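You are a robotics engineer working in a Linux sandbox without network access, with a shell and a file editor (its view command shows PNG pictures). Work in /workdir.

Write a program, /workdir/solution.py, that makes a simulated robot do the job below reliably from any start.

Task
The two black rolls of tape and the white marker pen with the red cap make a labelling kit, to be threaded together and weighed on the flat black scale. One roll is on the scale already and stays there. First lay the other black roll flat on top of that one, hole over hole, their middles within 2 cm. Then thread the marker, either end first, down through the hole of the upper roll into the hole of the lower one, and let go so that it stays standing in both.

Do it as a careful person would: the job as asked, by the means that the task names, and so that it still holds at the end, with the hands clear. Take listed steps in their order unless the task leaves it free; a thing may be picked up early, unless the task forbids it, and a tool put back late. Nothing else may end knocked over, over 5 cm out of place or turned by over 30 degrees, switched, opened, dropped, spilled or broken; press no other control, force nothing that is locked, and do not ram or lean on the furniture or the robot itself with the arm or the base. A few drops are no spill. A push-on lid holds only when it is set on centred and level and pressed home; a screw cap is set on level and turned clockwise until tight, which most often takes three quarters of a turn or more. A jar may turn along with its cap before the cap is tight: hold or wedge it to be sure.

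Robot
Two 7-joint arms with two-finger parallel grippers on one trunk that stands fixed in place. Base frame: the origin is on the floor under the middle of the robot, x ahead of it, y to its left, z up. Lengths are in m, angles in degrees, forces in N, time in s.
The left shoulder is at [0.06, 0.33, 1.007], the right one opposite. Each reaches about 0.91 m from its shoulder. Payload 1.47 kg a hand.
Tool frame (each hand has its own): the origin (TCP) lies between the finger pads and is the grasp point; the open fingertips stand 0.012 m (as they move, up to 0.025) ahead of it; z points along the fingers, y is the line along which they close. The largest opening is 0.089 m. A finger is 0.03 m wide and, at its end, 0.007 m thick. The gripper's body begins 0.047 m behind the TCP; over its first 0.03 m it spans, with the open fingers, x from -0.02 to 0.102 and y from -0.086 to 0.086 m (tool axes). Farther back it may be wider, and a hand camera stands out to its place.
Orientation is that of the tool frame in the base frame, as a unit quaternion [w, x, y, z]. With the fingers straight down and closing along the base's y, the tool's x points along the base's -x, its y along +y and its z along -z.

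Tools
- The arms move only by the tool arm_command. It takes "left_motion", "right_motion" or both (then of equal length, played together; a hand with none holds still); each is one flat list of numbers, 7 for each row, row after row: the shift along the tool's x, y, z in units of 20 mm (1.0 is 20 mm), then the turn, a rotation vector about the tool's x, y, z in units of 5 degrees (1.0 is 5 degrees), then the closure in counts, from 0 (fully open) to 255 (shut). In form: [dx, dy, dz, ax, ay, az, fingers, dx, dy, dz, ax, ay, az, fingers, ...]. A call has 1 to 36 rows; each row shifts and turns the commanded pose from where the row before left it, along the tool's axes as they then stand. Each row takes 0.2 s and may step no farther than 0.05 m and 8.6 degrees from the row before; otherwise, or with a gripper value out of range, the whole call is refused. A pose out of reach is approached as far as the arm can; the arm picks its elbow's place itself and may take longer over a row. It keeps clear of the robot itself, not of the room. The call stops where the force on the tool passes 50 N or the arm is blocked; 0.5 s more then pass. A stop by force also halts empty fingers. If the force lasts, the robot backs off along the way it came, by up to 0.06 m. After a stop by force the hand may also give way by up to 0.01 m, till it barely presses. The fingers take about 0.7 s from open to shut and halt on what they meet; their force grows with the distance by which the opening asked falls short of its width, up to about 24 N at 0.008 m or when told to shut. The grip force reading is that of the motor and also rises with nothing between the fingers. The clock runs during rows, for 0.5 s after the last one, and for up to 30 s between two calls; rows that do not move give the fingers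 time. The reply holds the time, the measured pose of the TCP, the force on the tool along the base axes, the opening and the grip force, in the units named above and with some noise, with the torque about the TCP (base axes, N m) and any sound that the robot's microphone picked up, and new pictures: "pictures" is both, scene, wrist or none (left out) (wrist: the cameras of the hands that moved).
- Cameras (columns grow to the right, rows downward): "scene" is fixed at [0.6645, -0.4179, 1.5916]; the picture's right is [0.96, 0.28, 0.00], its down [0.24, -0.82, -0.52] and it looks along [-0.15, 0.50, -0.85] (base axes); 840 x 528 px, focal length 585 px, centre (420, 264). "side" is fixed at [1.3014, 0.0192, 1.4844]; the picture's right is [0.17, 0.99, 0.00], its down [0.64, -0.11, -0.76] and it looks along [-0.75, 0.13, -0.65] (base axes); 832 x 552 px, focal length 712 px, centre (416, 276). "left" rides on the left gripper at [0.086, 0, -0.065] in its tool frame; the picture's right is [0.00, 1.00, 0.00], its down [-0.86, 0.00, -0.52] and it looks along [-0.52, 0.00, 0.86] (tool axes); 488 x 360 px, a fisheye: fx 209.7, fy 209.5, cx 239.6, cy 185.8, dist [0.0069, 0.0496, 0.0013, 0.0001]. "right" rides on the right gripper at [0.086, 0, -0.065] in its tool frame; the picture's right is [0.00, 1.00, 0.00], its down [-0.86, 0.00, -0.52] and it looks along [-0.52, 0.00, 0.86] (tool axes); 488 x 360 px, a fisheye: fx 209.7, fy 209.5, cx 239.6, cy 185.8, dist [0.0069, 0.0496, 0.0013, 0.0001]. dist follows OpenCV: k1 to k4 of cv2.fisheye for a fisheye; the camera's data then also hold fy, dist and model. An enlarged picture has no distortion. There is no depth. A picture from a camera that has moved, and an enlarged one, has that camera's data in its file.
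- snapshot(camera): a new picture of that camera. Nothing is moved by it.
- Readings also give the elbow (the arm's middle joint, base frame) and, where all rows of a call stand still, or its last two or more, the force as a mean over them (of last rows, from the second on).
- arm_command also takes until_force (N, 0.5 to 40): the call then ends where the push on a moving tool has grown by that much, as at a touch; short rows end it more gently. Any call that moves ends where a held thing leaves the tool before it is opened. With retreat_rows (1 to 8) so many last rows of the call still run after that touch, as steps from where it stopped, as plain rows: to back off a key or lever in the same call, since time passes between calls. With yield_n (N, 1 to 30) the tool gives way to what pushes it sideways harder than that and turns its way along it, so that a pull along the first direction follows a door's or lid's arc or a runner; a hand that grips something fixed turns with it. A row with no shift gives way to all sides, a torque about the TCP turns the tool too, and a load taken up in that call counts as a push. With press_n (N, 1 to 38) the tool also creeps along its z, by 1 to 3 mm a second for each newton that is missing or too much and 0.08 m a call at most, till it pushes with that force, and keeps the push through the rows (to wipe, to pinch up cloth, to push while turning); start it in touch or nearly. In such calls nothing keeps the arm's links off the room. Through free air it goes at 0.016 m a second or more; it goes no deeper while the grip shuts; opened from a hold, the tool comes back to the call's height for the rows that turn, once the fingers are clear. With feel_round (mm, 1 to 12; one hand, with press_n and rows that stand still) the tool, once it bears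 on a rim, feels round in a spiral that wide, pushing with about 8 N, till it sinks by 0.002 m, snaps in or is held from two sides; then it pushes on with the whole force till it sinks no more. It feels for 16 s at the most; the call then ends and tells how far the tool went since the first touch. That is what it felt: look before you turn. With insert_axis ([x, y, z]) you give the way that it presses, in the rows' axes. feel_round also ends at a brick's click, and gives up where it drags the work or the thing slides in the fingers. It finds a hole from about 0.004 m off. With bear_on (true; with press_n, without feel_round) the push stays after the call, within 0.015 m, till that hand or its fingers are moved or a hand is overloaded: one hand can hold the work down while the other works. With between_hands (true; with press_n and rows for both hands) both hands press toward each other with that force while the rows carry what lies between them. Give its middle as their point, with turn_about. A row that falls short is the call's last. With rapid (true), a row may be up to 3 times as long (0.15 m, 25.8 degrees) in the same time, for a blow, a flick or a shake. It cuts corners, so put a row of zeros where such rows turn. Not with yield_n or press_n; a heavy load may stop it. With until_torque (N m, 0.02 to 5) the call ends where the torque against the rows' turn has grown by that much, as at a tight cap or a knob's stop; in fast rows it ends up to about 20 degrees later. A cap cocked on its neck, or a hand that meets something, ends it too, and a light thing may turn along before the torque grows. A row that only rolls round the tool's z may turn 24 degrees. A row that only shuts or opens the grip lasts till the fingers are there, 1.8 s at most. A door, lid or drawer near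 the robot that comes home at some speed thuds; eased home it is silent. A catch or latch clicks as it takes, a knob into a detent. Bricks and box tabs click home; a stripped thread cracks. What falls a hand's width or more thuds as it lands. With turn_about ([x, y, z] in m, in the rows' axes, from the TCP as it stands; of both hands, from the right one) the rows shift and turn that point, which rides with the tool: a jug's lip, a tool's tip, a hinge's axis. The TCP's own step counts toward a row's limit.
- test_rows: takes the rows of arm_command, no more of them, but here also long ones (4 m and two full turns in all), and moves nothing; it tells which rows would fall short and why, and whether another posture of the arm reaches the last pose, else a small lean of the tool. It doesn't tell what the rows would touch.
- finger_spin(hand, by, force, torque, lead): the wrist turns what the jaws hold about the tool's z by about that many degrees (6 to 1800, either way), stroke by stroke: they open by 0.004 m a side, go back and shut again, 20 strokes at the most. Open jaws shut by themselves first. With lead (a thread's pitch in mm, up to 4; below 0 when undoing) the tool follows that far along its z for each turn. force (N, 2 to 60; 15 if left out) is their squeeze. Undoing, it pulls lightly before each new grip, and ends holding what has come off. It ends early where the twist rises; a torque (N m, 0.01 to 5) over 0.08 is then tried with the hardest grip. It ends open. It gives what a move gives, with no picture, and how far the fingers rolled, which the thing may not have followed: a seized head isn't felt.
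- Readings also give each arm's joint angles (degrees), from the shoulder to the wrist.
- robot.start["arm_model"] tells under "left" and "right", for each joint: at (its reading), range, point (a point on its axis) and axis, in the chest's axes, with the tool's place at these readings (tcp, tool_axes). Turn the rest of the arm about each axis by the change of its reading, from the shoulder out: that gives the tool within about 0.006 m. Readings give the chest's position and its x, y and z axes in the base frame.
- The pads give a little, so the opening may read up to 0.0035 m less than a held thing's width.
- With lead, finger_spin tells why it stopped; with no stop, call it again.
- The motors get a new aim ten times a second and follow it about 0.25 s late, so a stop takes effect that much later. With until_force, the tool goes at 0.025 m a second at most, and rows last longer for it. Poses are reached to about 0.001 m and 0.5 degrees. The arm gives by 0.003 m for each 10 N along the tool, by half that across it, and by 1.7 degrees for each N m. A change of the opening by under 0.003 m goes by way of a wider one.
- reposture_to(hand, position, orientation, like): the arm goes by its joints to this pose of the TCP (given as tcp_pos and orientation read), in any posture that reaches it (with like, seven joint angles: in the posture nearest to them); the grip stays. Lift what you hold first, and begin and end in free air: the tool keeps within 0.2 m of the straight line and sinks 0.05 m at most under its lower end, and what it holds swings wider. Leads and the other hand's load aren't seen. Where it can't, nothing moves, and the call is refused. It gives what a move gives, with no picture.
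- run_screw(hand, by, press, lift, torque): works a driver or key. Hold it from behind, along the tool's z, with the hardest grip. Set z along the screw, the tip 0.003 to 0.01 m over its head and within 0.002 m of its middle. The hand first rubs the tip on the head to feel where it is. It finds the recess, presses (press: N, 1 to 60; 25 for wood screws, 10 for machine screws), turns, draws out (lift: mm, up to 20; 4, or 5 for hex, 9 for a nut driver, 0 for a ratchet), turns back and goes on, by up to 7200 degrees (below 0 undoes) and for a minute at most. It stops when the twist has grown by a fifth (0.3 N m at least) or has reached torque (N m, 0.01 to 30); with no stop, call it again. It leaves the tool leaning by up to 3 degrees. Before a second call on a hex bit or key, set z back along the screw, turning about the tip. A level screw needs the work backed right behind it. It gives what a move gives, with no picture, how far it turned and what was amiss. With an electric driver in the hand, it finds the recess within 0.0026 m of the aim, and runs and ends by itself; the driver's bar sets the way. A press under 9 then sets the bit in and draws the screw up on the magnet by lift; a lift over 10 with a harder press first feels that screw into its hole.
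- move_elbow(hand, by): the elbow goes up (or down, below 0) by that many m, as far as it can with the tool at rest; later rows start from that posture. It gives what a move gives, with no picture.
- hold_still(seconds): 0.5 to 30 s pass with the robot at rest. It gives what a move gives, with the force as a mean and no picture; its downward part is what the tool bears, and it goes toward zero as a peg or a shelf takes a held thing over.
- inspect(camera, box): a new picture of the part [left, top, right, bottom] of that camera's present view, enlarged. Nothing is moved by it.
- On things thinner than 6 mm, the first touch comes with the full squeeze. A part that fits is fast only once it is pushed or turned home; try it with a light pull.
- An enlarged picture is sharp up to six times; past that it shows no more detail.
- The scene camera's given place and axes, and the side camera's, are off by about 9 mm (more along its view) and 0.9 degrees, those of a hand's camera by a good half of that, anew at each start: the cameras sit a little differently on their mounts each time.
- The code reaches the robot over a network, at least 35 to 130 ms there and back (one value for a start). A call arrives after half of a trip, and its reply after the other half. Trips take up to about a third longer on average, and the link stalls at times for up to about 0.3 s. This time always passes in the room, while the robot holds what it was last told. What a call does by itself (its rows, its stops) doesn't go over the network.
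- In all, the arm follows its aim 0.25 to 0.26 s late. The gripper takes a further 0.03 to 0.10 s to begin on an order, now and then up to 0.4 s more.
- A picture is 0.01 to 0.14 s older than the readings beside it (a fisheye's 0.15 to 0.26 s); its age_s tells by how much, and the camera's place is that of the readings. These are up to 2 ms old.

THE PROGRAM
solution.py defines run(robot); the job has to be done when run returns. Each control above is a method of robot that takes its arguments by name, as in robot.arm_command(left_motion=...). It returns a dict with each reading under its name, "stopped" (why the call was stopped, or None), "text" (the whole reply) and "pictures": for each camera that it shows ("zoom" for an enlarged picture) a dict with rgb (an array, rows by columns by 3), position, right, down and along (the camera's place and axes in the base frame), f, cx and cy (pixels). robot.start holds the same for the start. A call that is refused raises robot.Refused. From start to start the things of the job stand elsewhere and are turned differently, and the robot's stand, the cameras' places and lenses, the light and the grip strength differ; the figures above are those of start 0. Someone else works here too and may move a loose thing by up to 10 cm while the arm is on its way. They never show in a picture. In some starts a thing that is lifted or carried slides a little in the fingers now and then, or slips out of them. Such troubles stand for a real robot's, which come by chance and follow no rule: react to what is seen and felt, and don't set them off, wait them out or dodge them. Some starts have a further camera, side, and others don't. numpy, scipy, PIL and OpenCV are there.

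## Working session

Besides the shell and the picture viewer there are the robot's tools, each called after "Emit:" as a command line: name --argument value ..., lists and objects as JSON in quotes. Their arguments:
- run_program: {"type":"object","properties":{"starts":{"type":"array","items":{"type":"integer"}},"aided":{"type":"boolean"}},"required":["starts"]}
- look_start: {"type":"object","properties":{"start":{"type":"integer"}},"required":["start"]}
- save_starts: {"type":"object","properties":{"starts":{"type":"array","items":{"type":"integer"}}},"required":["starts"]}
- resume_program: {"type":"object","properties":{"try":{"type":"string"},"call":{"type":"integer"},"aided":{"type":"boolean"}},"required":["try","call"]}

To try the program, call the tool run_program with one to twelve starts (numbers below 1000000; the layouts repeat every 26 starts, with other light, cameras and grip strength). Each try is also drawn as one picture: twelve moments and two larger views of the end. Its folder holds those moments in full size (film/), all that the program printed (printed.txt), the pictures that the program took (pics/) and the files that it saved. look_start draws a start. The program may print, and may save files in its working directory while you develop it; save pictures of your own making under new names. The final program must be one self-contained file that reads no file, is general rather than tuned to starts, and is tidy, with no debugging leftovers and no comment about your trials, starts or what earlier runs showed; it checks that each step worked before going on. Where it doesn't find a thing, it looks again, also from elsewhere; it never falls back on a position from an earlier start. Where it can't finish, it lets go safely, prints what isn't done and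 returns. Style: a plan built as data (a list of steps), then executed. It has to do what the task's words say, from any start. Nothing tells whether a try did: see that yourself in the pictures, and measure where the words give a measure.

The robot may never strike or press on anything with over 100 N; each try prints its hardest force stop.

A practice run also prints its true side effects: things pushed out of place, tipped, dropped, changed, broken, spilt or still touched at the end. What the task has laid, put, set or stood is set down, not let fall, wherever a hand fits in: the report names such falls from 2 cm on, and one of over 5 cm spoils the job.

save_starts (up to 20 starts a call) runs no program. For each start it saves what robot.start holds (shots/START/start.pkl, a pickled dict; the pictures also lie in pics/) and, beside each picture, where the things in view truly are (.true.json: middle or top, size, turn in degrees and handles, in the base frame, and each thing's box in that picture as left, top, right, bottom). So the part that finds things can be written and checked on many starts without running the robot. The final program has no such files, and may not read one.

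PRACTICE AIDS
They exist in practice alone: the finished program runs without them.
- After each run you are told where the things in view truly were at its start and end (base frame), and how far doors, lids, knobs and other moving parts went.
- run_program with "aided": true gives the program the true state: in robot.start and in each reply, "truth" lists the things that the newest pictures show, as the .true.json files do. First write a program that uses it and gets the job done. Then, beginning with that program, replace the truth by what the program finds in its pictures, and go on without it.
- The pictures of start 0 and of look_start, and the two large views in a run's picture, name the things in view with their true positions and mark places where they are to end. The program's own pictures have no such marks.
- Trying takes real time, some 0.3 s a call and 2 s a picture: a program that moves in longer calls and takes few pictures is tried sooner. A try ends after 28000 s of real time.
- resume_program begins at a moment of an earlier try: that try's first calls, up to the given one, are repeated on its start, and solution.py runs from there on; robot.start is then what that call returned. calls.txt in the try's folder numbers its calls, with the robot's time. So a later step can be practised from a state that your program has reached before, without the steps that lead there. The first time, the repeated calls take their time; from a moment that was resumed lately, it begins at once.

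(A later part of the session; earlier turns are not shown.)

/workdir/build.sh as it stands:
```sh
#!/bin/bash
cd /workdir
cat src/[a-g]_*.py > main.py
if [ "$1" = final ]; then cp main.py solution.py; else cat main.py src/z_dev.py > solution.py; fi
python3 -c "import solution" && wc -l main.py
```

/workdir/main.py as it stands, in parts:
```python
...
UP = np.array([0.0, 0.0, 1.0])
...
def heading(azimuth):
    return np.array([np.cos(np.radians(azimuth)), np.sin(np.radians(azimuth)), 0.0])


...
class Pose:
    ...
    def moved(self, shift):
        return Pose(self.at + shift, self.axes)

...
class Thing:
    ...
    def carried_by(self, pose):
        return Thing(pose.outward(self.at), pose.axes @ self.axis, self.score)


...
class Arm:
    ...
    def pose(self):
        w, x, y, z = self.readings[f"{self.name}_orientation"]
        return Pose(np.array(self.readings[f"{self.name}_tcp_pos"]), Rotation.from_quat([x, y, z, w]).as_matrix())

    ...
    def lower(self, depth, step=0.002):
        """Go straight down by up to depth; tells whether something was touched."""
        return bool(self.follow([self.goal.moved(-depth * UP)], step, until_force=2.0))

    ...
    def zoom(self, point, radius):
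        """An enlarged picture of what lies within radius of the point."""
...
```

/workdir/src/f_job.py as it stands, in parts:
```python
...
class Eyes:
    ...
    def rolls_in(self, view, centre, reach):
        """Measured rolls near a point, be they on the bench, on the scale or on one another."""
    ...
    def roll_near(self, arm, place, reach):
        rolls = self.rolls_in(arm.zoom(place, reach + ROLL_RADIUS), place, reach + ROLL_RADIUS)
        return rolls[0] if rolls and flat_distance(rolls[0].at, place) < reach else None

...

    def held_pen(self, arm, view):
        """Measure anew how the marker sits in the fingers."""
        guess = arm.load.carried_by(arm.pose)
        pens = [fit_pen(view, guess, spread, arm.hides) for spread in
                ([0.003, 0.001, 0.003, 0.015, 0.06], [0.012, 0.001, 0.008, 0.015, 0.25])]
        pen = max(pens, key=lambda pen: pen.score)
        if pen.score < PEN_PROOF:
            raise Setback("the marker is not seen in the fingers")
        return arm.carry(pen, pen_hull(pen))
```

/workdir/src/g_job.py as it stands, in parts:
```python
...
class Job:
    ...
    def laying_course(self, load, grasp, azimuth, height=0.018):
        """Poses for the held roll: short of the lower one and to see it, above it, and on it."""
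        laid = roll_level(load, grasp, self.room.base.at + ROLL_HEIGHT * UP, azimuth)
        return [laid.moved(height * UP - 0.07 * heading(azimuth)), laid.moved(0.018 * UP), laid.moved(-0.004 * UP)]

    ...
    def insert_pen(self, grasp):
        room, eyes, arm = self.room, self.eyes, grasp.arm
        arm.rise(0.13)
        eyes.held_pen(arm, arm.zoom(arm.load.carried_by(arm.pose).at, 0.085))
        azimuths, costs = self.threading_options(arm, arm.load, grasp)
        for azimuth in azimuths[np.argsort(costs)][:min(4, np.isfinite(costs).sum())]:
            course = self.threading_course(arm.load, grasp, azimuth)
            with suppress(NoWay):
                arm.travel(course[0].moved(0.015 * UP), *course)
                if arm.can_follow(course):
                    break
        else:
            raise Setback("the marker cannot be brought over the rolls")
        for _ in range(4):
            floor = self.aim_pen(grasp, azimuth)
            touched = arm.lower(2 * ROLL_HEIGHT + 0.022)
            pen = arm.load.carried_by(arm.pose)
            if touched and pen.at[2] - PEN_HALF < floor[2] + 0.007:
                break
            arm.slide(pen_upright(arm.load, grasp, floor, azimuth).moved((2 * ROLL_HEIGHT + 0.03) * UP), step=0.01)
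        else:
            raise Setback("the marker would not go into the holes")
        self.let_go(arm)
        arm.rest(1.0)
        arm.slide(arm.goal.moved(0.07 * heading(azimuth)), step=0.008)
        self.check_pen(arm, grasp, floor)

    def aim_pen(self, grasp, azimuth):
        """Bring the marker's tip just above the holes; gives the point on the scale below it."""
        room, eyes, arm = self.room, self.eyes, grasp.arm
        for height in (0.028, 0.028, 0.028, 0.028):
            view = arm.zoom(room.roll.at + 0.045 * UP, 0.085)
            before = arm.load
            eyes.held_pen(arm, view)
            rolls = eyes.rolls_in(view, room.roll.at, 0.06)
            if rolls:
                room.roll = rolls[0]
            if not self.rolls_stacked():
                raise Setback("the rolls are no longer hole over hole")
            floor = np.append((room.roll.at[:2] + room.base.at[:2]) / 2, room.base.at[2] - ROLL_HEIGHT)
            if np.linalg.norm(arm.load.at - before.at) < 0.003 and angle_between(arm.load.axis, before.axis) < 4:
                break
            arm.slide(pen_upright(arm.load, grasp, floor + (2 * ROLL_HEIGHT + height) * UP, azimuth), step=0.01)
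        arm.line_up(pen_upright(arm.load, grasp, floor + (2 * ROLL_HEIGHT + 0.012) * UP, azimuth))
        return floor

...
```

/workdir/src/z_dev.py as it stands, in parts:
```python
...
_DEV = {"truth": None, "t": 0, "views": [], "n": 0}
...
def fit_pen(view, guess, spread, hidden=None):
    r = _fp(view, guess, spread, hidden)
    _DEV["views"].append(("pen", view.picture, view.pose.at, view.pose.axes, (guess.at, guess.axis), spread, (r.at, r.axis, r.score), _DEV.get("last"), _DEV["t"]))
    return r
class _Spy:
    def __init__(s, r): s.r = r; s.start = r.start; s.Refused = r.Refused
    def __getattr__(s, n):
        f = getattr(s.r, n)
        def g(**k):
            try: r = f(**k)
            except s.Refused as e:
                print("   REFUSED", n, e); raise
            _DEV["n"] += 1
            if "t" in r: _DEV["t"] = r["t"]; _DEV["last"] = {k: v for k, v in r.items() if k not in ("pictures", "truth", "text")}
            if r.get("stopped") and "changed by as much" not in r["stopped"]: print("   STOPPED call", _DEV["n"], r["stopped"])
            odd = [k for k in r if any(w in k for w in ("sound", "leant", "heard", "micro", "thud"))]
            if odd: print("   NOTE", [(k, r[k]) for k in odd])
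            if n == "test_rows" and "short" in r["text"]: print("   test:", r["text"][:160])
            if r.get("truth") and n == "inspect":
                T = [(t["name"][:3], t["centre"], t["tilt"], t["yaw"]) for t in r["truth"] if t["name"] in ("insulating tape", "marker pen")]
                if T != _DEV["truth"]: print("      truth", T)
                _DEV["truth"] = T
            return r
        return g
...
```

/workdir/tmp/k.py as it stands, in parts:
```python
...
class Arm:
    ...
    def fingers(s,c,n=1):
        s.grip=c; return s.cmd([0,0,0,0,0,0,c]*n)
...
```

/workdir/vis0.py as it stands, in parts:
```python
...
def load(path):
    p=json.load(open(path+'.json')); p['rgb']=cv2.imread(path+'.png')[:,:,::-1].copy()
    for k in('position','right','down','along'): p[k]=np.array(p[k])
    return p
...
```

View /workdir/tmp/pens.png

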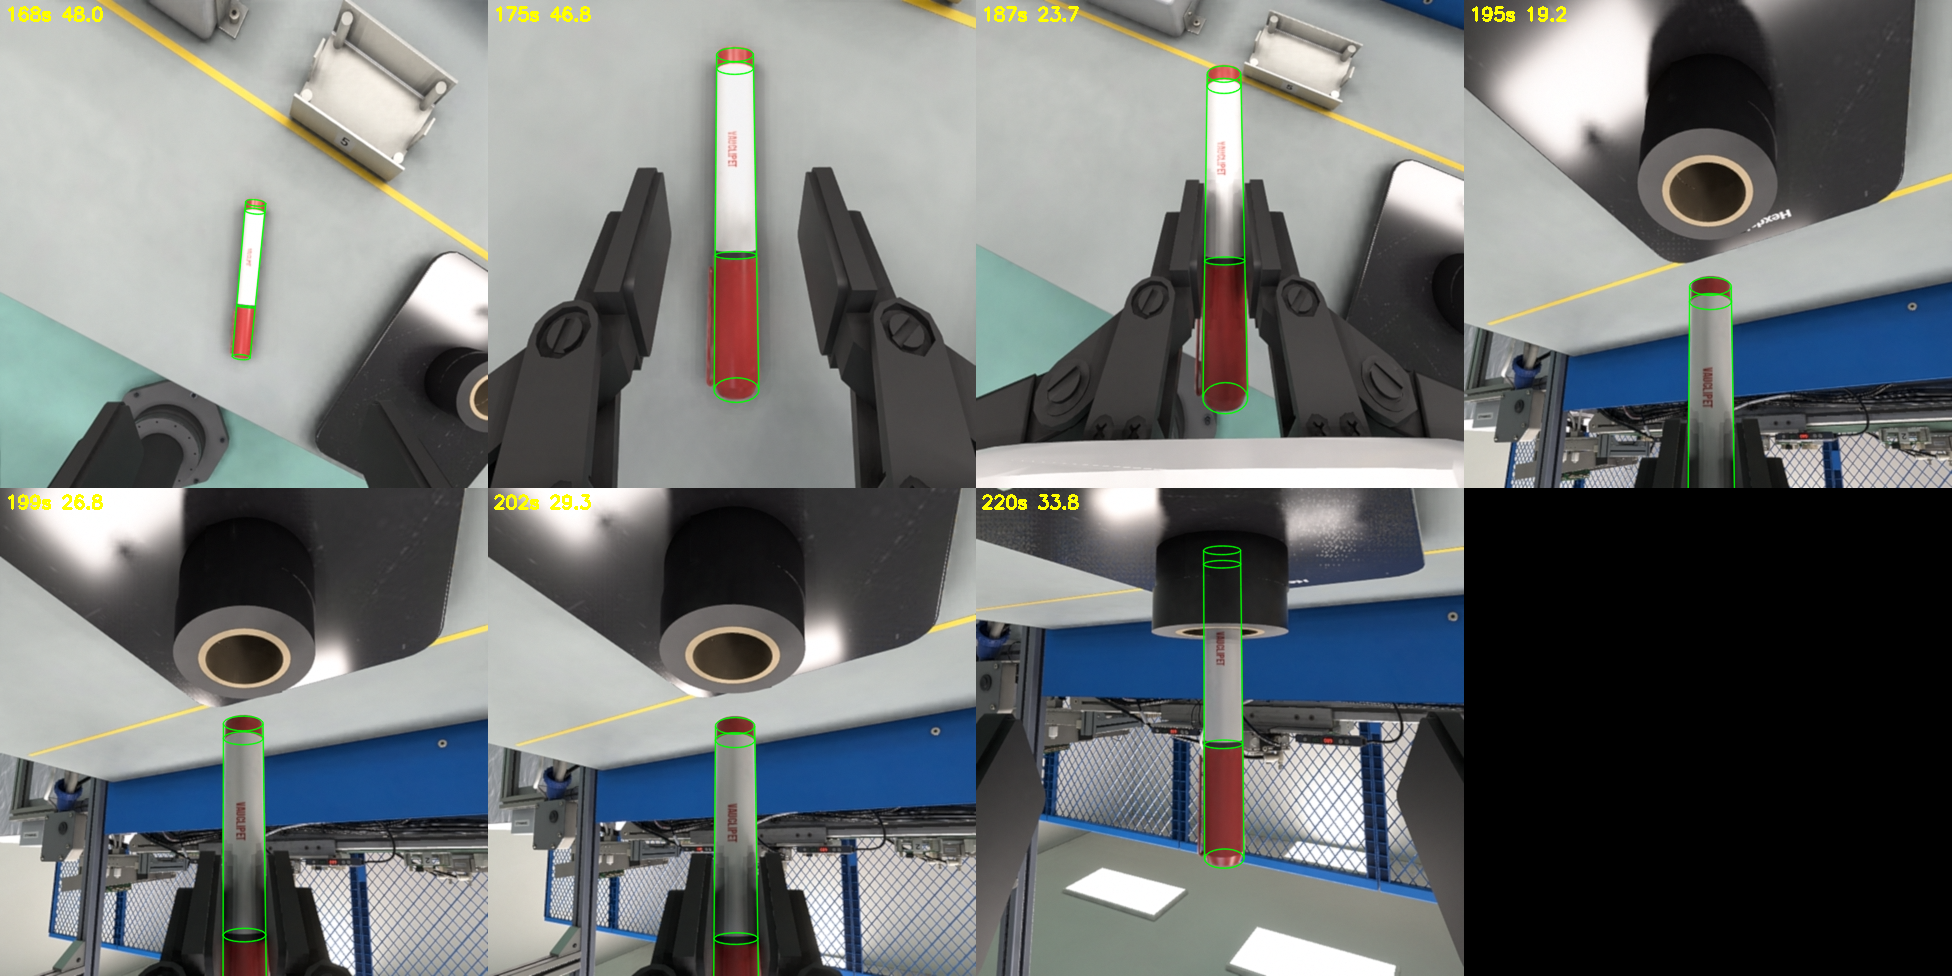

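View /workdir/tmp/m.png

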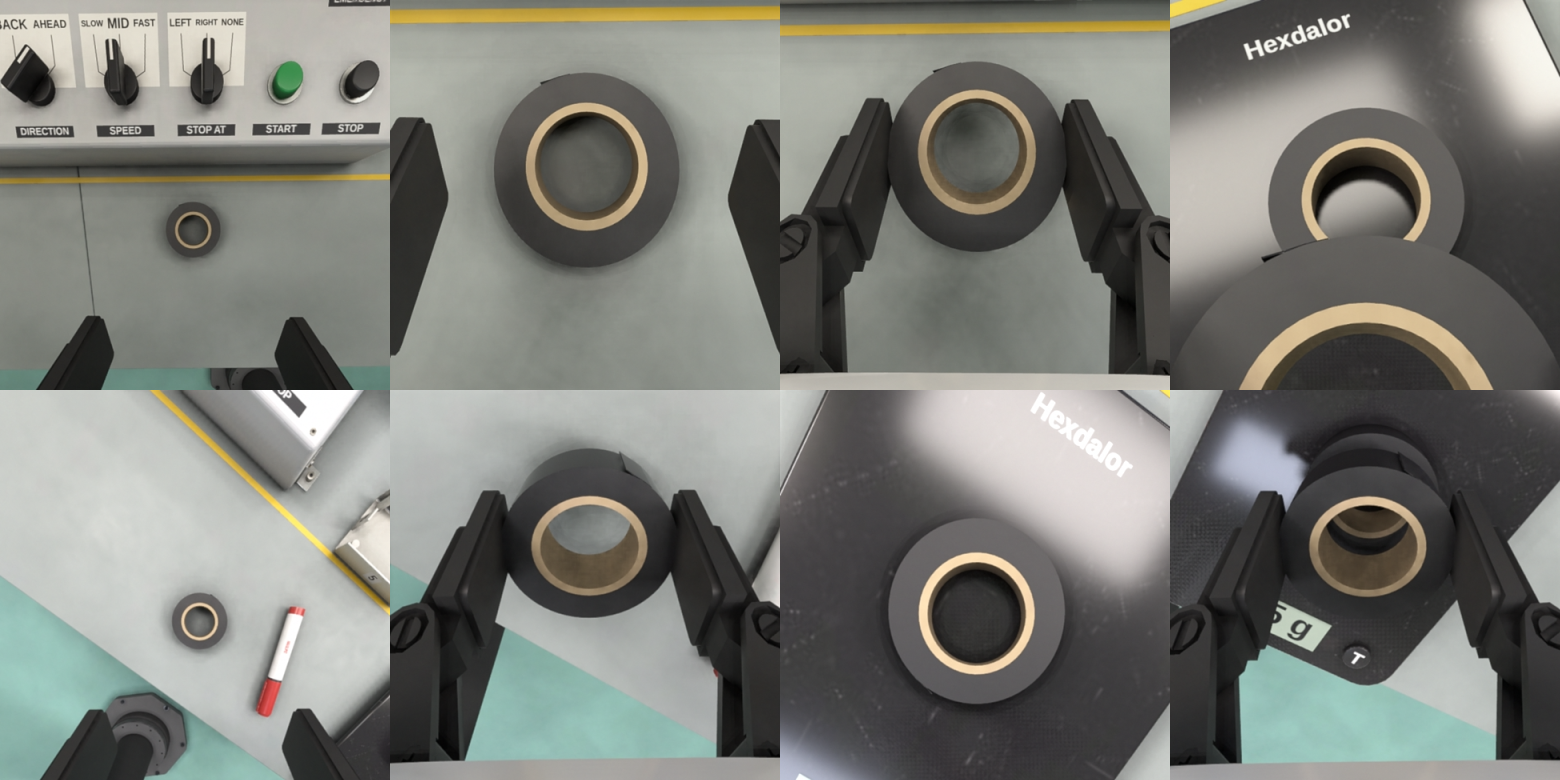

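```bash
cd /workdir && python3 - <<'E'
import re
def sub(f,a,b,n=1):
    s=open(f).read(); assert s.count(a)>=1,(f,a); open(f,'w').write(s.replace(a,b) if n==0 else s.replace(a,b,n))
sub('src/g_job.py','laid.moved(height * UP - 0.07 * heading(azimuth)), laid.moved(0.018 * UP)','laid.moved(height * UP - (0.07 + 0.35 * height) * heading(azimuth)),\n                laid.moved(0.018 * UP)')
sub('src/f_job.py','''    def held_pen(self, arm, view):
        """Measure anew how the marker sits in the fingers."""
        guess = arm.load.carried_by(arm.pose)
''','''    def held_pen(self, arm):
        """Measure anew how the marker sits in the fingers."""
        guess = arm.load.carried_by(arm.pose)
        view = arm.zoom(guess.at, 0.085)
''')
sub('src/g_job.py','eyes.held_pen(arm, arm.zoom(arm.load.carried_by(arm.pose).at, 0.085))','eyes.held_pen(arm)')
sub('src/g_job.py','''            view = arm.zoom(room.roll.at + 0.045 * UP, 0.085)
            before = arm.load
            eyes.held_pen(arm, view)
            rolls = eyes.rolls_in(view, room.roll.at, 0.06)
            if rolls:
                room.roll = rolls[0]
''','''            before = arm.load
            eyes.held_pen(arm)
            room.roll = eyes.roll_near(arm, room.roll.at, 0.03) or room.roll
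''')
sub('src/z_dev.py','''            odd = [k for k in r if any(w in k for w in ("sound", "leant", "heard", "micro", "thud"))]
            if odd: print("   NOTE", [(k, r[k]) for k in odd])
''','''            odd = [l[:200] for l in r.get("text", "").split("\\n") if any(w in l.lower() for w in ("sound", "leant", "heard", "micro", "thud")) and "truth" not in l]
            if odd: print("   NOTE", n, odd, [k for k in r if not k.startswith(("left", "right"))])
''')
sub('src/z_dev.py','''class _Spy:''','''_fr = fit_roll
def fit_roll(view, guess):
    r = _fr(view, guess)
    if r: _DEV["views"].append(("roll", view.picture, view.pose.at, view.pose.axes, (guess.at, guess.axis), None, (r.at, r.axis, r.score), _DEV.get("last"), _DEV["t"], _DEV["truth"]))
    return r
class _Spy:''')
sub('src/z_dev.py','''_DEV.get("last"), _DEV["t"]))
    return r
_fr''','''_DEV.get("last"), _DEV["t"], _DEV["truth"]))
    return r
_fr''')
E
./build.sh
```

```text
1486 main.py
```

Emit:
run_program --starts '[1,2,3,4,5,6]' --aided true

```text
start 1: the program ran to its end; ended at 247 s after 179 calls; force stops 0; side effects: none; picture: runs/007_start1/film.png
truly, at the start (base frame, m): insulating tape middle [0.692, 0.233, 0.729], turned -94.0 degrees; insulating tape middle [0.668, -0.223, 0.747], turned -90.0 degrees; marker pen middle [0.703, 0.082, 0.729], turned -170.0 degrees; kitchen scale tare button middle [0.564, -0.278, 0.739], slid to -0.0 (shut 0.0, open 0.002); kitchen scale middle [0.65, -0.223, 0.729], turned -90.0 degrees; black stop button middle [0.8, 0.23, 0.779], slid to -0.0 (shut 0.0, open 0.005)
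truly, at the end (base frame, m): insulating tape middle [0.614, -0.189, 0.766], turned -101.0 degrees; insulating tape middle [0.617, -0.19, 0.747], turned -89.0 degrees; marker pen middle [0.597, -0.174, 0.799], turned 133.0 degrees; kitchen scale tare button middle [0.564, -0.278, 0.739], slid to -0.0 (shut 0.0, open 0.002); paint brush middle [0.535, 0.78, 0.728], turned -86.0 degrees; kitchen scale middle [0.65, -0.223, 0.729], turned -90.0 degrees
truly, parts that move: kitchen scale tare button slides from 0 (shut) to 2 (open) mm: -0 at the start, -0 to -0 on the way, -0 at the end; black stop button slides from 0 (shut) to 5 (open) mm: -0 at the start, -0 to -0 on the way, -0 at the end; right near clamp jaw slides from 0 (shut) to 60 (open) mm: 0.3 at the start, 0.3 to 0.3 on the way, 0.3 at the end; green start button slides from 0 (shut) to 5 (open) mm: -0 at the start, -0 to -0 on the way, -0 at the end; station selector turns from 0 (shut) to 120 (open) degrees: 60 at the start, 60 to 60 on the way, 60 at the end; speed dial turns from 0 (shut) to 120 (open) degrees: 60 at the start, 60 to 60 on the way, 60 at the end; red emergency stop slides from 0 (shut) to 8 (open) mm: 0 at the start, 0 to 0 on the way, 0 at the end; direction switch turns from 0 (shut) to 90 (open) degrees: 90 at the start, 90 to 90 on the way, 90 at the end
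  REFUSED reposture_to it found no way there; nothing moved
   REFUSED reposture_to it found no way there; nothing moved
   REFUSED reposture_to it found no way there; nothing moved
   REFUSED reposture_to it found no way there; nothing moved
   REFUSED reposture_to it found no way there; nothing moved
   REFUSED reposture_to it found no way there; nothing moved
   REFUSED reposture_to it found no way there; nothing moved
   REFUSED reposture_to it found no way there; nothing moved
   REFUSED reposture_to it found no way there; nothing moved
   REFUSED reposture_to it found no way there; nothing moved
   REFUSED reposture_to it found no way there; nothing moved
   REFUSED reposture_to it found no way there; nothing moved
   REFUSED reposture_to it found no way there; nothing moved
   REFUSED reposture_to it found no way there; nothing moved
   REFUSED reposture_to it found no way there; nothing moved
   REFUSED reposture_to it found no way there; nothing moved
   REFUSED reposture_to it found no way there; nothing moved
   REFUSED reposture_to it found no way there; nothing moved
   REFUSED reposture_to it found no way there; nothing moved
   REFUSED reposture_to it found no way there; nothing moved
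   REFUSED reposture_to it found no way there; nothing moved
   REFUSED reposture_to it found no way there; nothing moved
   [205.3] travel RAISED NoWay('the right arm found no way')
   [214.1] travel([P([0.595, -0.169, 0.903] az134 tilt-53)]) -> None right q[28, 18, 6, 116, -69, 59, -55] w0.0167 z0.9030
   [214.1] can_follow() -> True right q[28, 18, 6, 116, -69, 59, -55] w0.0167 z0.9030
      truth [('ins', [0.616, -0.19, 0.766], 0, -101.0), ('ins', [0.617, -0.19, 0.747], 0, -89.0), ('mar', [0.612, -0.188, 0.887], 98, 139.0)]
   [215.2] held_pen() -> T([0.6156, -0.1904, 0.8899] ax[0.039, -0.024, -0.999] s29.28)
   [215.2] roll_near() -> T([0.6152, -0.1904, 0.7769] ax[0.0, 0.0, 1.0] s1.00)
   [219.6] aim_pen() -> [0.6155, -0.1901, 0.7393]
   [225.9] lower() -> True right q[27, 27, 5, 115, -74, 54, -47] w0.0167 z0.8225
      truth [('ins', [0.614, -0.189, 0.766], 0, -101.0), ('ins', [0.617, -0.19, 0.747], 0, -89.0), ('mar', [0.597, -0.174, 0.799], 122, 133.0)]
   pen T([0.5987, -0.1737, 0.8006] ax[0.358, -0.381, -0.852] s29.28) lean 32
Step: move the hands clear
   [246.6] travel([P([0.36, -0.33, 1.037] az0 tilt0)]) -> None right q[20, -37, -15, 137, -9, 79, 10] w0.0887 z1.0370
Done: the marker stands in both rolls on the scale.
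real 379 s, cpu 56 s, calls 154

start 2: the program ran to its end; ended at 103 s after 70 calls; force stops 0; side effects: none; picture: runs/007_start2/film.png
truly, at the start (base frame, m): insulating tape middle [0.685, 0.181, 0.729], turned 121.0 degrees; insulating tape middle [0.668, -0.345, 0.747], turned -90.0 degrees; marker pen middle [0.517, -0.122, 0.729], turned 115.0 degrees; kitchen scale tare button middle [0.564, -0.4, 0.739], slid to -0.0 (shut 0.0, open 0.002); kitchen scale middle [0.65, -0.345, 0.729], turned -90.0 degrees; paint brush middle [0.535, 0.78, 0.728], turned -86.0 degrees
truly, at the end (base frame, m): insulating tape middle [0.685, 0.181, 0.729], turned 121.0 degrees; insulating tape middle [0.668, -0.345, 0.747], turned -90.0 degrees; marker pen middle [0.517, -0.122, 0.729], turned 115.0 degrees; kitchen scale tare button middle [0.564, -0.4, 0.739], slid to -0.0 (shut 0.0, open 0.002); kitchen scale middle [0.65, -0.345, 0.729], turned -90.0 degrees; paint brush middle [0.535, 0.78, 0.728], turned -86.0 degrees
truly, parts that move: kitchen scale tare button slides from 0 (shut) to 2 (open) mm: -0 at the start, -0 to -0 on the way, -0 at the end; right near clamp jaw slides from 0 (shut) to 60 (open) mm: 0.3 at the start, 0.3 to 0.3 on the way, 0.3 at the end
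0.0888 z0.9297
   [ 51.4] travel([P([0.633, -0.299, 0.84] az-51 tilt20)]) -> None right q[-29, 30, 42, 110, -52, 48, 94] w0.0888 z0.8393
   [ 56.7] travel([P([0.617, -0.405, 0.858] az49 tilt5)]) -> None right q[-48, 29, 44, 106, -20, 50, -44] w0.0888 z0.8579
   [ 60.5] travel([P([0.654, -0.35, 0.823] az24 tilt45)]) -> None right q[-55, 40, 47, 130, -18, -13, -29] w0.0888 z0.8232
   [ 61.6] solve_mount() -> [[0.0021, 0.0011, -0.0018, -0.0038, -0.0075, 0.0026],[0.668, -0.3449, 0.7591],0.0020]
   [ 61.6] calibrate RAISED Setback('the roll moved while the camera was calibrated on it')
  Setback: the roll moved while the camera was calibrated on it
Step: measure the roll on the scale
   [ 65.2] travel([P([0.591, -0.35, 0.93] az-2 tilt20)]) -> None right q[-53, 4, 51, 128, -5, 30, 4] w0.0888 z0.9295
   [ 69.6] travel([P([0.633, -0.299, 0.84] az-51 tilt20)]) -> None right q[-29, 30, 42, 110, -52, 48, 94] w0.0888 z0.8396
   [ 75.0] travel([P([0.617, -0.406, 0.858] az49 tilt5)]) -> None right q[-46, 29, 42, 106, -19, 50, -45] w0.0888 z0.8581
   [ 78.6] travel([P([0.654, -0.35, 0.823] az24 tilt45)]) -> None right q[-56, 40, 48, 130, -15, -13, -32] w0.0888 z0.8232
   [ 79.6] solve_mount() -> [[0.0013, 0.0017, -0.0017, -0.002, -0.0025, 0.0013],[0.668, -0.3451, 0.759],0.0024]
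   [ 79.6] calibrate RAISED Setback('the roll moved while the camera was calibrated on it')
  Setback: the roll moved while the camera was calibrated on it
Step: measure the roll on the scale
   [ 82.8] travel([P([0.591, -0.35, 0.93] az-2 tilt20)]) -> None right q[-60, 4, 58, 128, -7, 30, 5] w0.0888 z0.9302
   [ 87.1] travel([P([0.633, -0.299, 0.84] az-51 tilt20)]) -> None right q[-29, 30, 42, 110, -52, 48, 95] w0.0888 z0.8394
   [ 92.2] travel([P([0.617, -0.406, 0.858] az49 tilt5)]) -> None right q[-46, 29, 42, 106, -20, 50, -44] w0.0888 z0.8579
   [ 95.9] travel([P([0.654, -0.35, 0.823] az24 tilt45)]) -> None right q[-55, 40, 47, 130, -17, -13, -30] w0.0888 z0.8232
   [ 96.9] solve_mount() -> [[0.0018, 0.0018, -0.0021, -0.002, -0.0056, 0.0012],[0.6678, -0.3451, 0.7595],0.0023]
   [ 96.9] calibrate RAISED Setback('the roll moved while the camera was calibrated on it')
  Setback: the roll moved while the camera was calibrated on it
   [102.5] travel([P([0.36, -0.33, 1.037] az0 tilt0)]) -> None right q[-54, -49, 37, 136, 27, 87, -29] w0.0888 z1.0371
Not done: measure the roll on the scale; lay the loose roll on it, hole over hole; thread the marker through both rolls
real 139 s, cpu 18 s, calls 70

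start 3: the program ran to its end; ended at 284 s after 188 calls; force stops 0; side effects: none; picture: runs/007_start3/film.png
truly, at the start (base frame, m): insulating tape middle [0.862, 0.034, 0.729], turned 87.0 degrees; insulating tape middle [0.718, -0.264, 0.747], turned -90.0 degrees; marker pen middle [0.604, -0.08, 0.729], turned 69.0 degrees; paint brush middle [0.585, 0.78, 0.728], turned -86.0 degrees; kitchen scale tare button middle [0.614, -0.319, 0.739], slid to -0.0 (shut 0.0, open 0.002); main switch middle [0.85, 0.565, 0.784], turned to 90.0 degrees (shut 0.0, open 90.0); right clamp valve middle [0.85, 0.695, 0.784], turned to 0.0 degrees (shut 0.0, open 90.0); direction switch middle [0.85, 0.495, 0.784], turned to 90.0 degrees (shut 0.0, open 90.0); kitchen scale middle [0.7, -0.264, 0.729], turned -90.0 degrees; speed dial middle [0.85, 0.425, 0.784], turned to 60.0 degrees (shut 0.0, open 120.0); circuit board without a buzzer middle [0.72, 0.89, 0.726], turned -10.0 degrees; left clamp valve middle [0.85, 0.795, 0.784], turned to 0.0 degrees (shut 0.0, open 90.0)
truly, at the end (base frame, m): insulating tape middle [0.862, 0.034, 0.729], turned 87.0 degrees; insulating tape middle [0.718, -0.264, 0.747], turned -90.0 degrees; marker pen middle [0.604, -0.08, 0.729], turned 69.0 degrees; kitchen scale tare button middle [0.614, -0.319, 0.739], slid to -0.0 (shut 0.0, open 0.002)
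truly, parts that move: kitchen scale tare button slides from 0 (shut) to 2 (open) mm: -0 at the start, -0 to -0 on the way, -0 at the end; main switch turns from 0 (shut) to 90 (open) degrees: 90 at the start, 90 to 90 on the way, 90 at the end; right clamp valve turns from 0 (shut) to 90 (open) degrees: 0 at the start, 0 to 0 on the way, 0 at the end; direction switch turns from 0 (shut) to 90 (open) degrees: 90 at the start, 90 to 90 on the way, 90 at the end; speed dial turns from 0 (shut) to 120 (open) degrees: 60 at the start, 60 to 60 on the way, 60 at the end; left clamp valve turns from 0 (shut) to 90 (open) degrees: 0 at the start, 0 to 0 on the way, 0 at the end; right near clamp jaw slides from 0 (shut) to 60 (open) mm: 0.3 at the start, 0.3 to 0.3 on the way, 0.3 at the end; green start button slides from 0 (shut) to 5 (open) mm: -0 at the start, -0 to -0 on the way, -0 at the end
, 76, -16, 40, -55] w0.0887 z0.8300
   [231.6] travel([P([0.714, 0.045, 0.84] az30 tilt20)]) -> None left q[9, 54, 32, 67, -49, 62, 81] w0.0887 z0.8410
   [236.0] travel([P([0.778, 0.088, 0.84] az-45 tilt20)]) -> None left q[-1, 59, 31, 61, -21, 48, -22] w0.0887 z0.8405
   [237.1] solve_mount() -> [[0.0018, -0.0042, 0.0022, 0.0052, -0.012, 0.0046],[0.8606, 0.0343, 0.7404],0.0024]
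   [237.1] calibrate RAISED Setback('the roll moved while the camera was calibrated on it')
  Setback: the roll moved while the camera was calibrated on it
Step: lay the loose roll on it, hole over hole
   [238.3] best_grasp() -> G(left az-29 t47 o0.076 h0.0020 e0 relay=True)
   [241.6] travel([P([0.822, 0.067, 0.92] az-19 tilt32)]) -> None left q[10, 53, 15, 59, -18, 37, 8] w0.0887 z0.9205
   [245.5] travel([P([0.748, 0.106, 0.83] az-70 tilt32)]) -> None left q[-18, 58, 44, 76, -12, 40, -57] w0.0887 z0.8307
   [251.5] travel([P([0.714, 0.045, 0.84] az30 tilt20)]) -> None left q[9, 54, 32, 68, -49, 61, 81] w0.0887 z0.8405
   [256.1] travel([P([0.778, 0.088, 0.84] az-45 tilt20)]) -> None left q[-1, 59, 31, 61, -21, 48, -21] w0.0887 z0.8402
   [257.2] solve_mount() -> [[0.0017, -0.0042, 0.0028, 0.0058, -0.0109, 0.0065],[0.8606, 0.0341, 0.7399],0.0025]
   [257.2] calibrate RAISED Setback('the roll moved while the camera was calibrated on it')
  Setback: the roll moved while the camera was calibrated on it
Step: lay the loose roll on it, hole over hole
   [258.4] best_grasp() -> G(left az-29 t47 o0.076 h0.0020 e0 relay=True)
   [261.8] travel([P([0.822, 0.067, 0.92] az-19 tilt32)]) -> None left q[10, 54, 16, 59, -18, 38, 8] w0.0887 z0.9207
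   [265.6] travel([P([0.748, 0.106, 0.83] az-70 tilt32)]) -> None left q[-19, 60, 47, 76, -16, 40, -55] w0.0887 z0.8306
   [271.4] travel([P([0.714, 0.045, 0.84] az30 tilt20)]) -> None left q[9, 53, 31, 68, -49, 61, 81] w0.0887 z0.8405
   [276.0] travel([P([0.778, 0.088, 0.84] az-45 tilt20)]) -> None left q[0, 59, 30, 61, -20, 48, -22] w0.0887 z0.8405
   [277.1] solve_mount() -> [[0.0025, -0.0043, 0.0028, 0.0055, -0.014, 0.0037],[0.8607, 0.0343, 0.7397],0.0024]
   [277.1] calibrate RAISED Setback('the roll moved while the camera was calibrated on it')
  Setback: the roll moved while the camera was calibrated on it
   [283.6] travel([P([0.36, 0.53, 1.037] az0 tilt0)]) -> None left q[-1, -26, -27, 128, -12, 76, -22] w0.0887 z1.0375
Not done: lay the loose roll on it, hole over hole; thread the marker through both rolls
real 390 s, cpu 55 s, calls 188

start 4: the program ran to its end; ended at 268 s after 178 calls; force stops 0; side effects: none; picture: runs/007_start4/film.png
truly, at the start (base frame, m): insulating tape middle [0.809, 0.112, 0.729], turned 167.0 degrees; insulating tape middle [0.668, -0.239, 0.747], turned -90.0 degrees; marker pen middle [0.598, -0.098, 0.729], turned 173.0 degrees; kitchen scale tare button middle [0.564, -0.294, 0.739], slid to -0.0 (shut 0.0, open 0.002); kitchen scale middle [0.65, -0.239, 0.729], turned -90.0 degrees; paint brush middle [0.535, 0.83, 0.728], turned -86.0 degrees; main switch middle [0.8, 0.615, 0.784], turned to 90.0 degrees (shut 0.0, open 90.0); direction switch middle [0.8, 0.545, 0.784], turned to 90.0 degrees (shut 0.0, open 90.0); right clamp valve middle [0.8, 0.745, 0.784], turned to 0.0 degrees (shut 0.0, open 90.0); speed dial middle [0.8, 0.475, 0.784], turned to 60.0 degrees (shut 0.0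, open 120.0); station selector middle [0.8, 0.405, 0.784], turned to 60.0 degrees (shut 0.0, open 120.0)
truly, at the end (base frame, m): insulating tape middle [0.668, -0.239, 0.766], turned 171.0 degrees; insulating tape middle [0.669, -0.239, 0.747], turned -90.0 degrees; marker pen middle [0.666, -0.241, 0.805], turned -66.0 degrees; kitchen scale tare button middle [0.564, -0.294, 0.739], slid to -0.0 (shut 0.0, open 0.002); kitchen scale middle [0.65, -0.239, 0.729], turned -90.0 degrees
truly, parts that move: kitchen scale tare button slides from 0 (shut) to 2 (open) mm: -0 at the start, -0 to -0 on the way, -0 at the end; main switch turns from 0 (shut) to 90 (open) degrees: 90 at the start, 90 to 90 on the way, 90 at the end; direction switch turns from 0 (shut) to 90 (open) degrees: 90 at the start, 90 to 90 on the way, 90 at the end; right clamp valve turns from 0 (shut) to 90 (open) degrees: 0 at the start, 0 to 0 on the way, 0 at the end; speed dial turns from 0 (shut) to 120 (open) degrees: 60 at the start, 60 to 60 on the way, 60 at the end; station selector turns from 0 (shut) to 120 (open) degrees: 60 at the start, 60 to 60 on the way, 60 at the end; right near clamp jaw slides from 0 (shut) to 60 (open) mm: 0.3 at the start, 0.3 to 0.3 on the way, 0.3 at the end; green start button slides from 0 (shut) to 5 (open) mm: -0 at the start, -0 to -0 on the way, -0 at the end
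 -90.0), ('mar', [0.598, -0.098, 0.729], 0, 173.0)]
   [191.4] held_roll() -> T([0.6684, -0.239, 0.7773] ax[0.003, 0.003, 1.0] s1.00)
      truth [('ins', [0.668, -0.239, 0.766], 0, 171.0), ('ins', [0.669, -0.239, 0.747], 0, -90.0), ('mar', [0.598, -0.098, 0.729], 0, 173.0)]
   [197.0] roll_near() -> T([0.6684, -0.2391, 0.7776] ax[0.0, 0.0, 1.0] s1.00)
Step: thread the marker through both rolls
   [197.0] best_grasp() -> G(right az-5 t45 o0.042 h0.0015 e1 relay=False)
   [201.9] travel([P([0.55, -0.114, 0.881] az24 tilt20)]) -> None right q[36, 8, -12, 130, 4, 22, -3] w0.0884 z0.8811
   [203.0] study() -> T([0.5975, -0.0991, 0.7305] ax[0.993, -0.116, 0.0] s46.23)
   [203.0] best_grasp() -> G(right az-7 t45 o0.042 h0.0015 e1 relay=False)
   [210.1] travel([P([0.581, -0.097, 0.862] az-7 tilt45)]) -> None right q[31, 16, -4, 125, -90, 22, 116] w0.0892 z0.8619
   [212.6] second_look() -> T([0.5972, -0.0996, 0.7305] ax[0.994, -0.111, 0.0] s43.10)
   [218.4] lower() -> False right q[30, 32, -3, 119, -113, 24, 142] w0.0425 z0.7512
      truth [('ins', [0.668, -0.239, 0.766], 0, 171.0), ('ins', [0.669, -0.239, 0.747], 0, -90.0), ('mar', [0.598, -0.098, 0.858], 1, 173.0)]
   [224.7] held_pen() -> T([0.5967, -0.0987, 0.858] ax[0.994, -0.112, 0.018] s20.38)
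   [232.2] travel([P([0.661, -0.218, 0.905] az109 tilt-46)]) -> None right q[26, 35, -1, 87, -48, 73, -62] w0.0168 z0.9052
   [232.2] can_follow() -> True right q[26, 35, -1, 87, -48, 73, -62] w0.0168 z0.9052
      truth [('ins', [0.668, -0.239, 0.766], 0, 171.0), ('ins', [0.669, -0.239, 0.747], 0, -90.0), ('mar', [0.667, -0.24, 0.888], 91, 139.0)]
   [233.3] held_pen() -> T([0.6671, -0.2408, 0.8901] ax[0.025, 0.014, -1.0] s19.02)
      truth [('ins', [0.668, -0.239, 0.766], 0, 171.0), ('ins', [0.669, -0.239, 0.747], 0, -90.0), ('mar', [0.667, -0.24, 0.888], 91, 138.0)]
   [233.3] roll_near() -> T([0.6673, -0.2394, 0.7771] ax[0.0, 0.0, 1.0] s1.00)
   [237.7] aim_pen() -> [0.6677, -0.2392, 0.7388]
   [243.9] lower() -> True right q[26, 43, -1, 87, -49, 68, -57] w0.0168 z0.8226
      truth [('ins', [0.668, -0.239, 0.766], 0, 171.0), ('ins', [0.669, -0.239, 0.747], 0, -90.0), ('mar', [0.666, -0.241, 0.805], 90, -66.0)]
   pen T([0.6695, -0.2447, 0.8085] ax[0.015, 0.004, -1.0] s19.29) lean 1
Step: move the hands clear
   [267.8] travel([P([0.36, -0.33, 1.037] az0 tilt0)]) -> None right q[30, -39, -22, 137, -14, 80, 15] w0.0888 z1.0367
Done: the marker stands in both rolls on the scale.
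real 388 s, cpu 59 s, calls 178

start 5: the program ran to its end; ended at 251 s after 177 calls; force stops 0; side effects: none; picture: runs/007_start5/film.png
truly, at the start (base frame, m): insulating tape middle [0.645, 0.348, 0.729], turned -139.0 degrees; insulating tape middle [0.718, -0.056, 0.747], turned -90.0 degrees; marker pen middle [0.626, 0.171, 0.729], turned 142.0 degrees; kitchen scale tare button middle [0.614, -0.111, 0.739], slid to -0.0 (shut 0.0, open 0.002); green start button middle [0.85, 0.34, 0.779], slid to -0.0 (shut 0.0, open 0.005); station selector middle [0.85, 0.405, 0.784], turned to 60.0 degrees (shut 0.0, open 120.0); black stop button middle [0.85, 0.28, 0.779], slid to -0.0 (shut 0.0, open 0.005); speed dial middle [0.85, 0.475, 0.784], turned to 60.0 degrees (shut 0.0, open 120.0); direction switch middle [0.85, 0.545, 0.784], turned to 90.0 degrees (shut 0.0, open 90.0)
truly, at the end (base frame, m): insulating tape middle [0.718, -0.056, 0.766], turned -151.0 degrees; insulating tape middle [0.718, -0.056, 0.747], turned -90.0 degrees; marker pen middle [0.697, -0.053, 0.801], turned 169.0 degrees; kitchen scale tare button middle [0.614, -0.111, 0.739], slid to -0.0 (shut 0.0, open 0.002)
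truly, parts that move: kitchen scale tare button slides from 0 (shut) to 2 (open) mm: -0 at the start, -0 to -0 on the way, -0 at the end; green start button slides from 0 (shut) to 5 (open) mm: -0 at the start, -0 to -0 on the way, -0 at the end; station selector turns from 0 (shut) to 120 (open) degrees: 60 at the start, 60 to 60 on the way, 60 at the end; black stop button slides from 0 (shut) to 5 (open) mm: -0 at the start, -0 to -0 on the way, -0 at the end; speed dial turns from 0 (shut) to 120 (open) degrees: 60 at the start, 60 to 60 on the way, 60 at the end; direction switch turns from 0 (shut) to 90 (open) degrees: 90 at the start, 90 to 90 on the way, 90 at the end; red emergency stop slides from 0 (shut) to 8 (open) mm: 0 at the start, 0 to 0 on the way, 0 at the end; main switch turns from 0 (shut) to 90 (open) degrees: 90 at the start, 90 to 90 on the way, 90 at the end
 121, -82, -32, 51] w0.0888 z0.8619
   [192.5] second_look() -> T([0.6249, 0.1712, 0.73] ax[0.783, -0.622, 0.0] s46.29)
   [198.0] lower() -> False left q[8, 43, -11, 123, -55, -40, 23] w0.0421 z0.7510
      truth [('ins', [0.718, -0.056, 0.766], 0, -151.0), ('ins', [0.718, -0.056, 0.747], 0, -90.0), ('mar', [0.627, 0.172, 0.859], 1, 142.0)]
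   [203.8] held_pen() -> T([0.6254, 0.1731, 0.8547] ax[0.778, -0.618, 0.116] s19.68)
   REFUSED reposture_to it found no way there; nothing moved
   REFUSED reposture_to it found no way there; nothing moved
   REFUSED reposture_to it found no way there; nothing moved
   REFUSED reposture_to it found no way there; nothing moved
   REFUSED reposture_to it found no way there; nothing moved
   REFUSED reposture_to it found no way there; nothing moved
   REFUSED reposture_to it found no way there; nothing moved
   REFUSED reposture_to it found no way there; nothing moved
   REFUSED reposture_to it found no way there; nothing moved
   REFUSED reposture_to it found no way there; nothing moved
   REFUSED reposture_to it found no way there; nothing moved
   REFUSED reposture_to it found no way there; nothing moved
   REFUSED reposture_to it found no way there; nothing moved
   REFUSED reposture_to it found no way there; nothing moved
   REFUSED reposture_to it found no way there; nothing moved
   REFUSED reposture_to it found no way there; nothing moved
   [213.3] travel([P([0.691, -0.05, 0.901] az170 tilt-52)]) -> None left q[29, 55, 30, 66, 94, -43, 86] w0.0168 z0.9013
   [213.3] can_follow() -> True left q[29, 55, 30, 66, 94, -43, 86] w0.0168 z0.9013
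      truth [('ins', [0.718, -0.056, 0.766], 0, -151.0), ('ins', [0.718, -0.056, 0.747], 0, -90.0), ('mar', [0.714, -0.056, 0.887], 97, 170.0)]
   [214.5] held_pen() -> T([0.7185, -0.0551, 0.8881] ax[-0.026, 0.018, -0.999] s26.34)
   [214.5] roll_near() -> T([0.7174, -0.0557, 0.7753] ax[0.0, 0.0, 1.0] s1.00)
   [218.8] aim_pen() -> [0.7178, -0.0558, 0.7389]
   [224.8] lower() -> True left q[31, 60, 23, 76, 74, -39, 113] w0.0168 z0.8194
      truth [('ins', [0.718, -0.056, 0.766], 0, -151.0), ('ins', [0.718, -0.056, 0.747], 0, -90.0), ('mar', [0.697, -0.053, 0.801], 118, 169.0)]
   pen T([0.6974, -0.0512, 0.8011] ax[0.441, -0.083, -0.894] s26.77) lean 27
Step: move the hands clear
   [250.7] travel([P([0.36, 0.53, 1.037] az0 tilt0)]) -> None left q[-11, -25, -19, 128, -8, 75, -26] w0.0889 z1.0376
Done: the marker stands in both rolls on the scale.
real 382 s, cpu 58 s, calls 161

start 6: the program ran to its end; ended at 146 s after 84 calls; force stops 0; side effects: none; picture: runs/007_start6/film.png
truly, at the start (base frame, m): insulating tape middle [0.796, -0.007, 0.729], turned 64.0 degrees; insulating tape middle [0.668, -0.329, 0.747], turned -90.0 degrees; marker pen middle [0.538, -0.013, 0.729], turned -49.0 degrees; kitchen scale tare button middle [0.564, -0.384, 0.739], slid to -0.0 (shut 0.0, open 0.002); paint brush middle [0.535, 0.73, 0.728], turned -86.0 degrees; kitchen scale middle [0.65, -0.329, 0.729], turned -90.0 degrees
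truly, at the end (base frame, m): insulating tape middle [0.667, -0.33, 0.766], turned 71.0 degrees; insulating tape middle [0.668, -0.329, 0.747], turned -90.0 degrees; marker pen middle [0.669, -0.328, 0.805], turned -84.0 degrees; kitchen scale tare button middle [0.564, -0.384, 0.739], slid to -0.0 (shut 0.0, open 0.002); paint brush middle [0.535, 0.73, 0.728], turned -86.0 degrees; kitchen scale middle [0.65, -0.329, 0.729], turned -90.0 degrees
truly, parts that move: kitchen scale tare button slides from 0 (shut) to 2 (open) mm: -0 at the start, -0 to -0 on the way, -0 at the end; black stop button slides from 0 (shut) to 5 (open) mm: -0 at the start, -0 to -0 on the way, -0 at the end; red emergency stop slides from 0 (shut) to 8 (open) mm: 0 at the start, 0 to 0 on the way, 0 at the end; green start button slides from 0 (shut) to 5 (open) mm: -0 at the start, -0 to -0 on the way, -0 at the end; left near clamp jaw slides from 0 (shut) to 60 (open) mm: 0.3 at the start, 0.3 to 0.3 on the way, 0.3 at the end; station selector turns from 0 (shut) to 120 (open) degrees: 60 at the start, 60 to 60 on the way, 60 at the end
ower() -> True right q[46, 63, -65, 123, -44, -51, 77] w0.0610 z0.7867
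      truth [('ins', [0.667, -0.33, 0.767], 1, 71.0), ('ins', [0.668, -0.329, 0.747], 0, -90.0), ('mar', [0.538, -0.013, 0.729], 0, -49.0)]
   [ 70.8] held_roll() -> T([0.6672, -0.3298, 0.7777] ax[-0.006, -0.0, 1.0] s1.00)
      truth [('ins', [0.667, -0.33, 0.766], 0, 71.0), ('ins', [0.668, -0.329, 0.747], 0, -90.0), ('mar', [0.538, -0.013, 0.729], 0, -49.0)]
   [ 76.3] roll_near() -> T([0.6671, -0.3303, 0.7778] ax[0.0, 0.0, 1.0] s1.00)
Step: thread the marker through both rolls
   [ 76.3] best_grasp() -> G(right az-45 t53 o0.042 h0.0015 e-1 relay=False)
   [ 82.4] travel([P([0.492, -0.06, 0.881] az32 tilt20)]) -> None right q[81, 46, -76, 106, -116, -55, 129] w0.0888 z0.8810
   [ 83.5] study() -> T([0.5392, -0.0124, 0.7303] ax[-0.659, 0.752, 0.0] s49.94)
   [ 83.5] best_grasp() -> G(right az-49 t53 o0.042 h0.0015 e-1 relay=False)
   [ 91.7] travel([P([0.526, 0.003, 0.86] az-49 tilt53)]) -> None right q[48, 36, 7, 95, -58, 77, 132] w0.0888 z0.8597
   [ 94.2] second_look() -> T([0.5394, -0.0129, 0.7303] ax[-0.659, 0.752, 0.0] s46.46)
   [ 99.7] lower() -> False right q[49, 49, 5, 92, -61, 71, 140] w0.0420 z0.7500
      truth [('ins', [0.667, -0.33, 0.766], 0, 71.0), ('ins', [0.668, -0.329, 0.747], 0, -90.0), ('mar', [0.537, -0.013, 0.858], 1, -49.0)]
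   [105.5] held_pen() -> T([0.5394, -0.013, 0.8582] ax[-0.662, 0.749, 0.01] s22.97)
   [112.7] travel([P([0.664, -0.309, 0.91] az100 tilt-37)]) -> None right q[9, 31, 7, 90, -43, 70, -66] w0.0168 z0.9102
   [112.7] can_follow() -> True right q[9, 31, 7, 90, -43, 70, -66] w0.0168 z0.9102
      truth [('ins', [0.667, -0.33, 0.766], 0, 71.0), ('ins', [0.668, -0.329, 0.747], 0, -90.0), ('mar', [0.669, -0.329, 0.891], 90, 64.0)]
   [113.9] held_pen() -> T([0.6673, -0.331, 0.89] ax[-0.009, 0.014, 1.0] s23.58)
   [113.9] roll_near() -> T([0.667, -0.3301, 0.7769] ax[0.0, 0.0, 1.0] s1.00)
   [118.6] aim_pen() -> [0.6671, -0.3299, 0.7392]
   [125.1] lower() -> True right q[9, 38, 6, 92, -46, 62, -60] w0.0168 z0.8248
      truth [('ins', [0.667, -0.33, 0.766], 0, 71.0), ('ins', [0.668, -0.329, 0.747], 0, -90.0), ('mar', [0.669, -0.328, 0.805], 90, -84.0)]
   pen T([0.6678, -0.3286, 0.8054] ax[-0.024, 0.123, 0.992] s20.39) lean 7
Step: move the hands clear
   [146.0] travel([P([0.36, -0.33, 1.037] az0 tilt0)]) -> None right q[10, -36, -8, 137, -5, 79, 5] w0.0887 z1.0363
Done: the marker stands in both rolls on the scale.
real 215 s, cpu 37 s, calls 84
```

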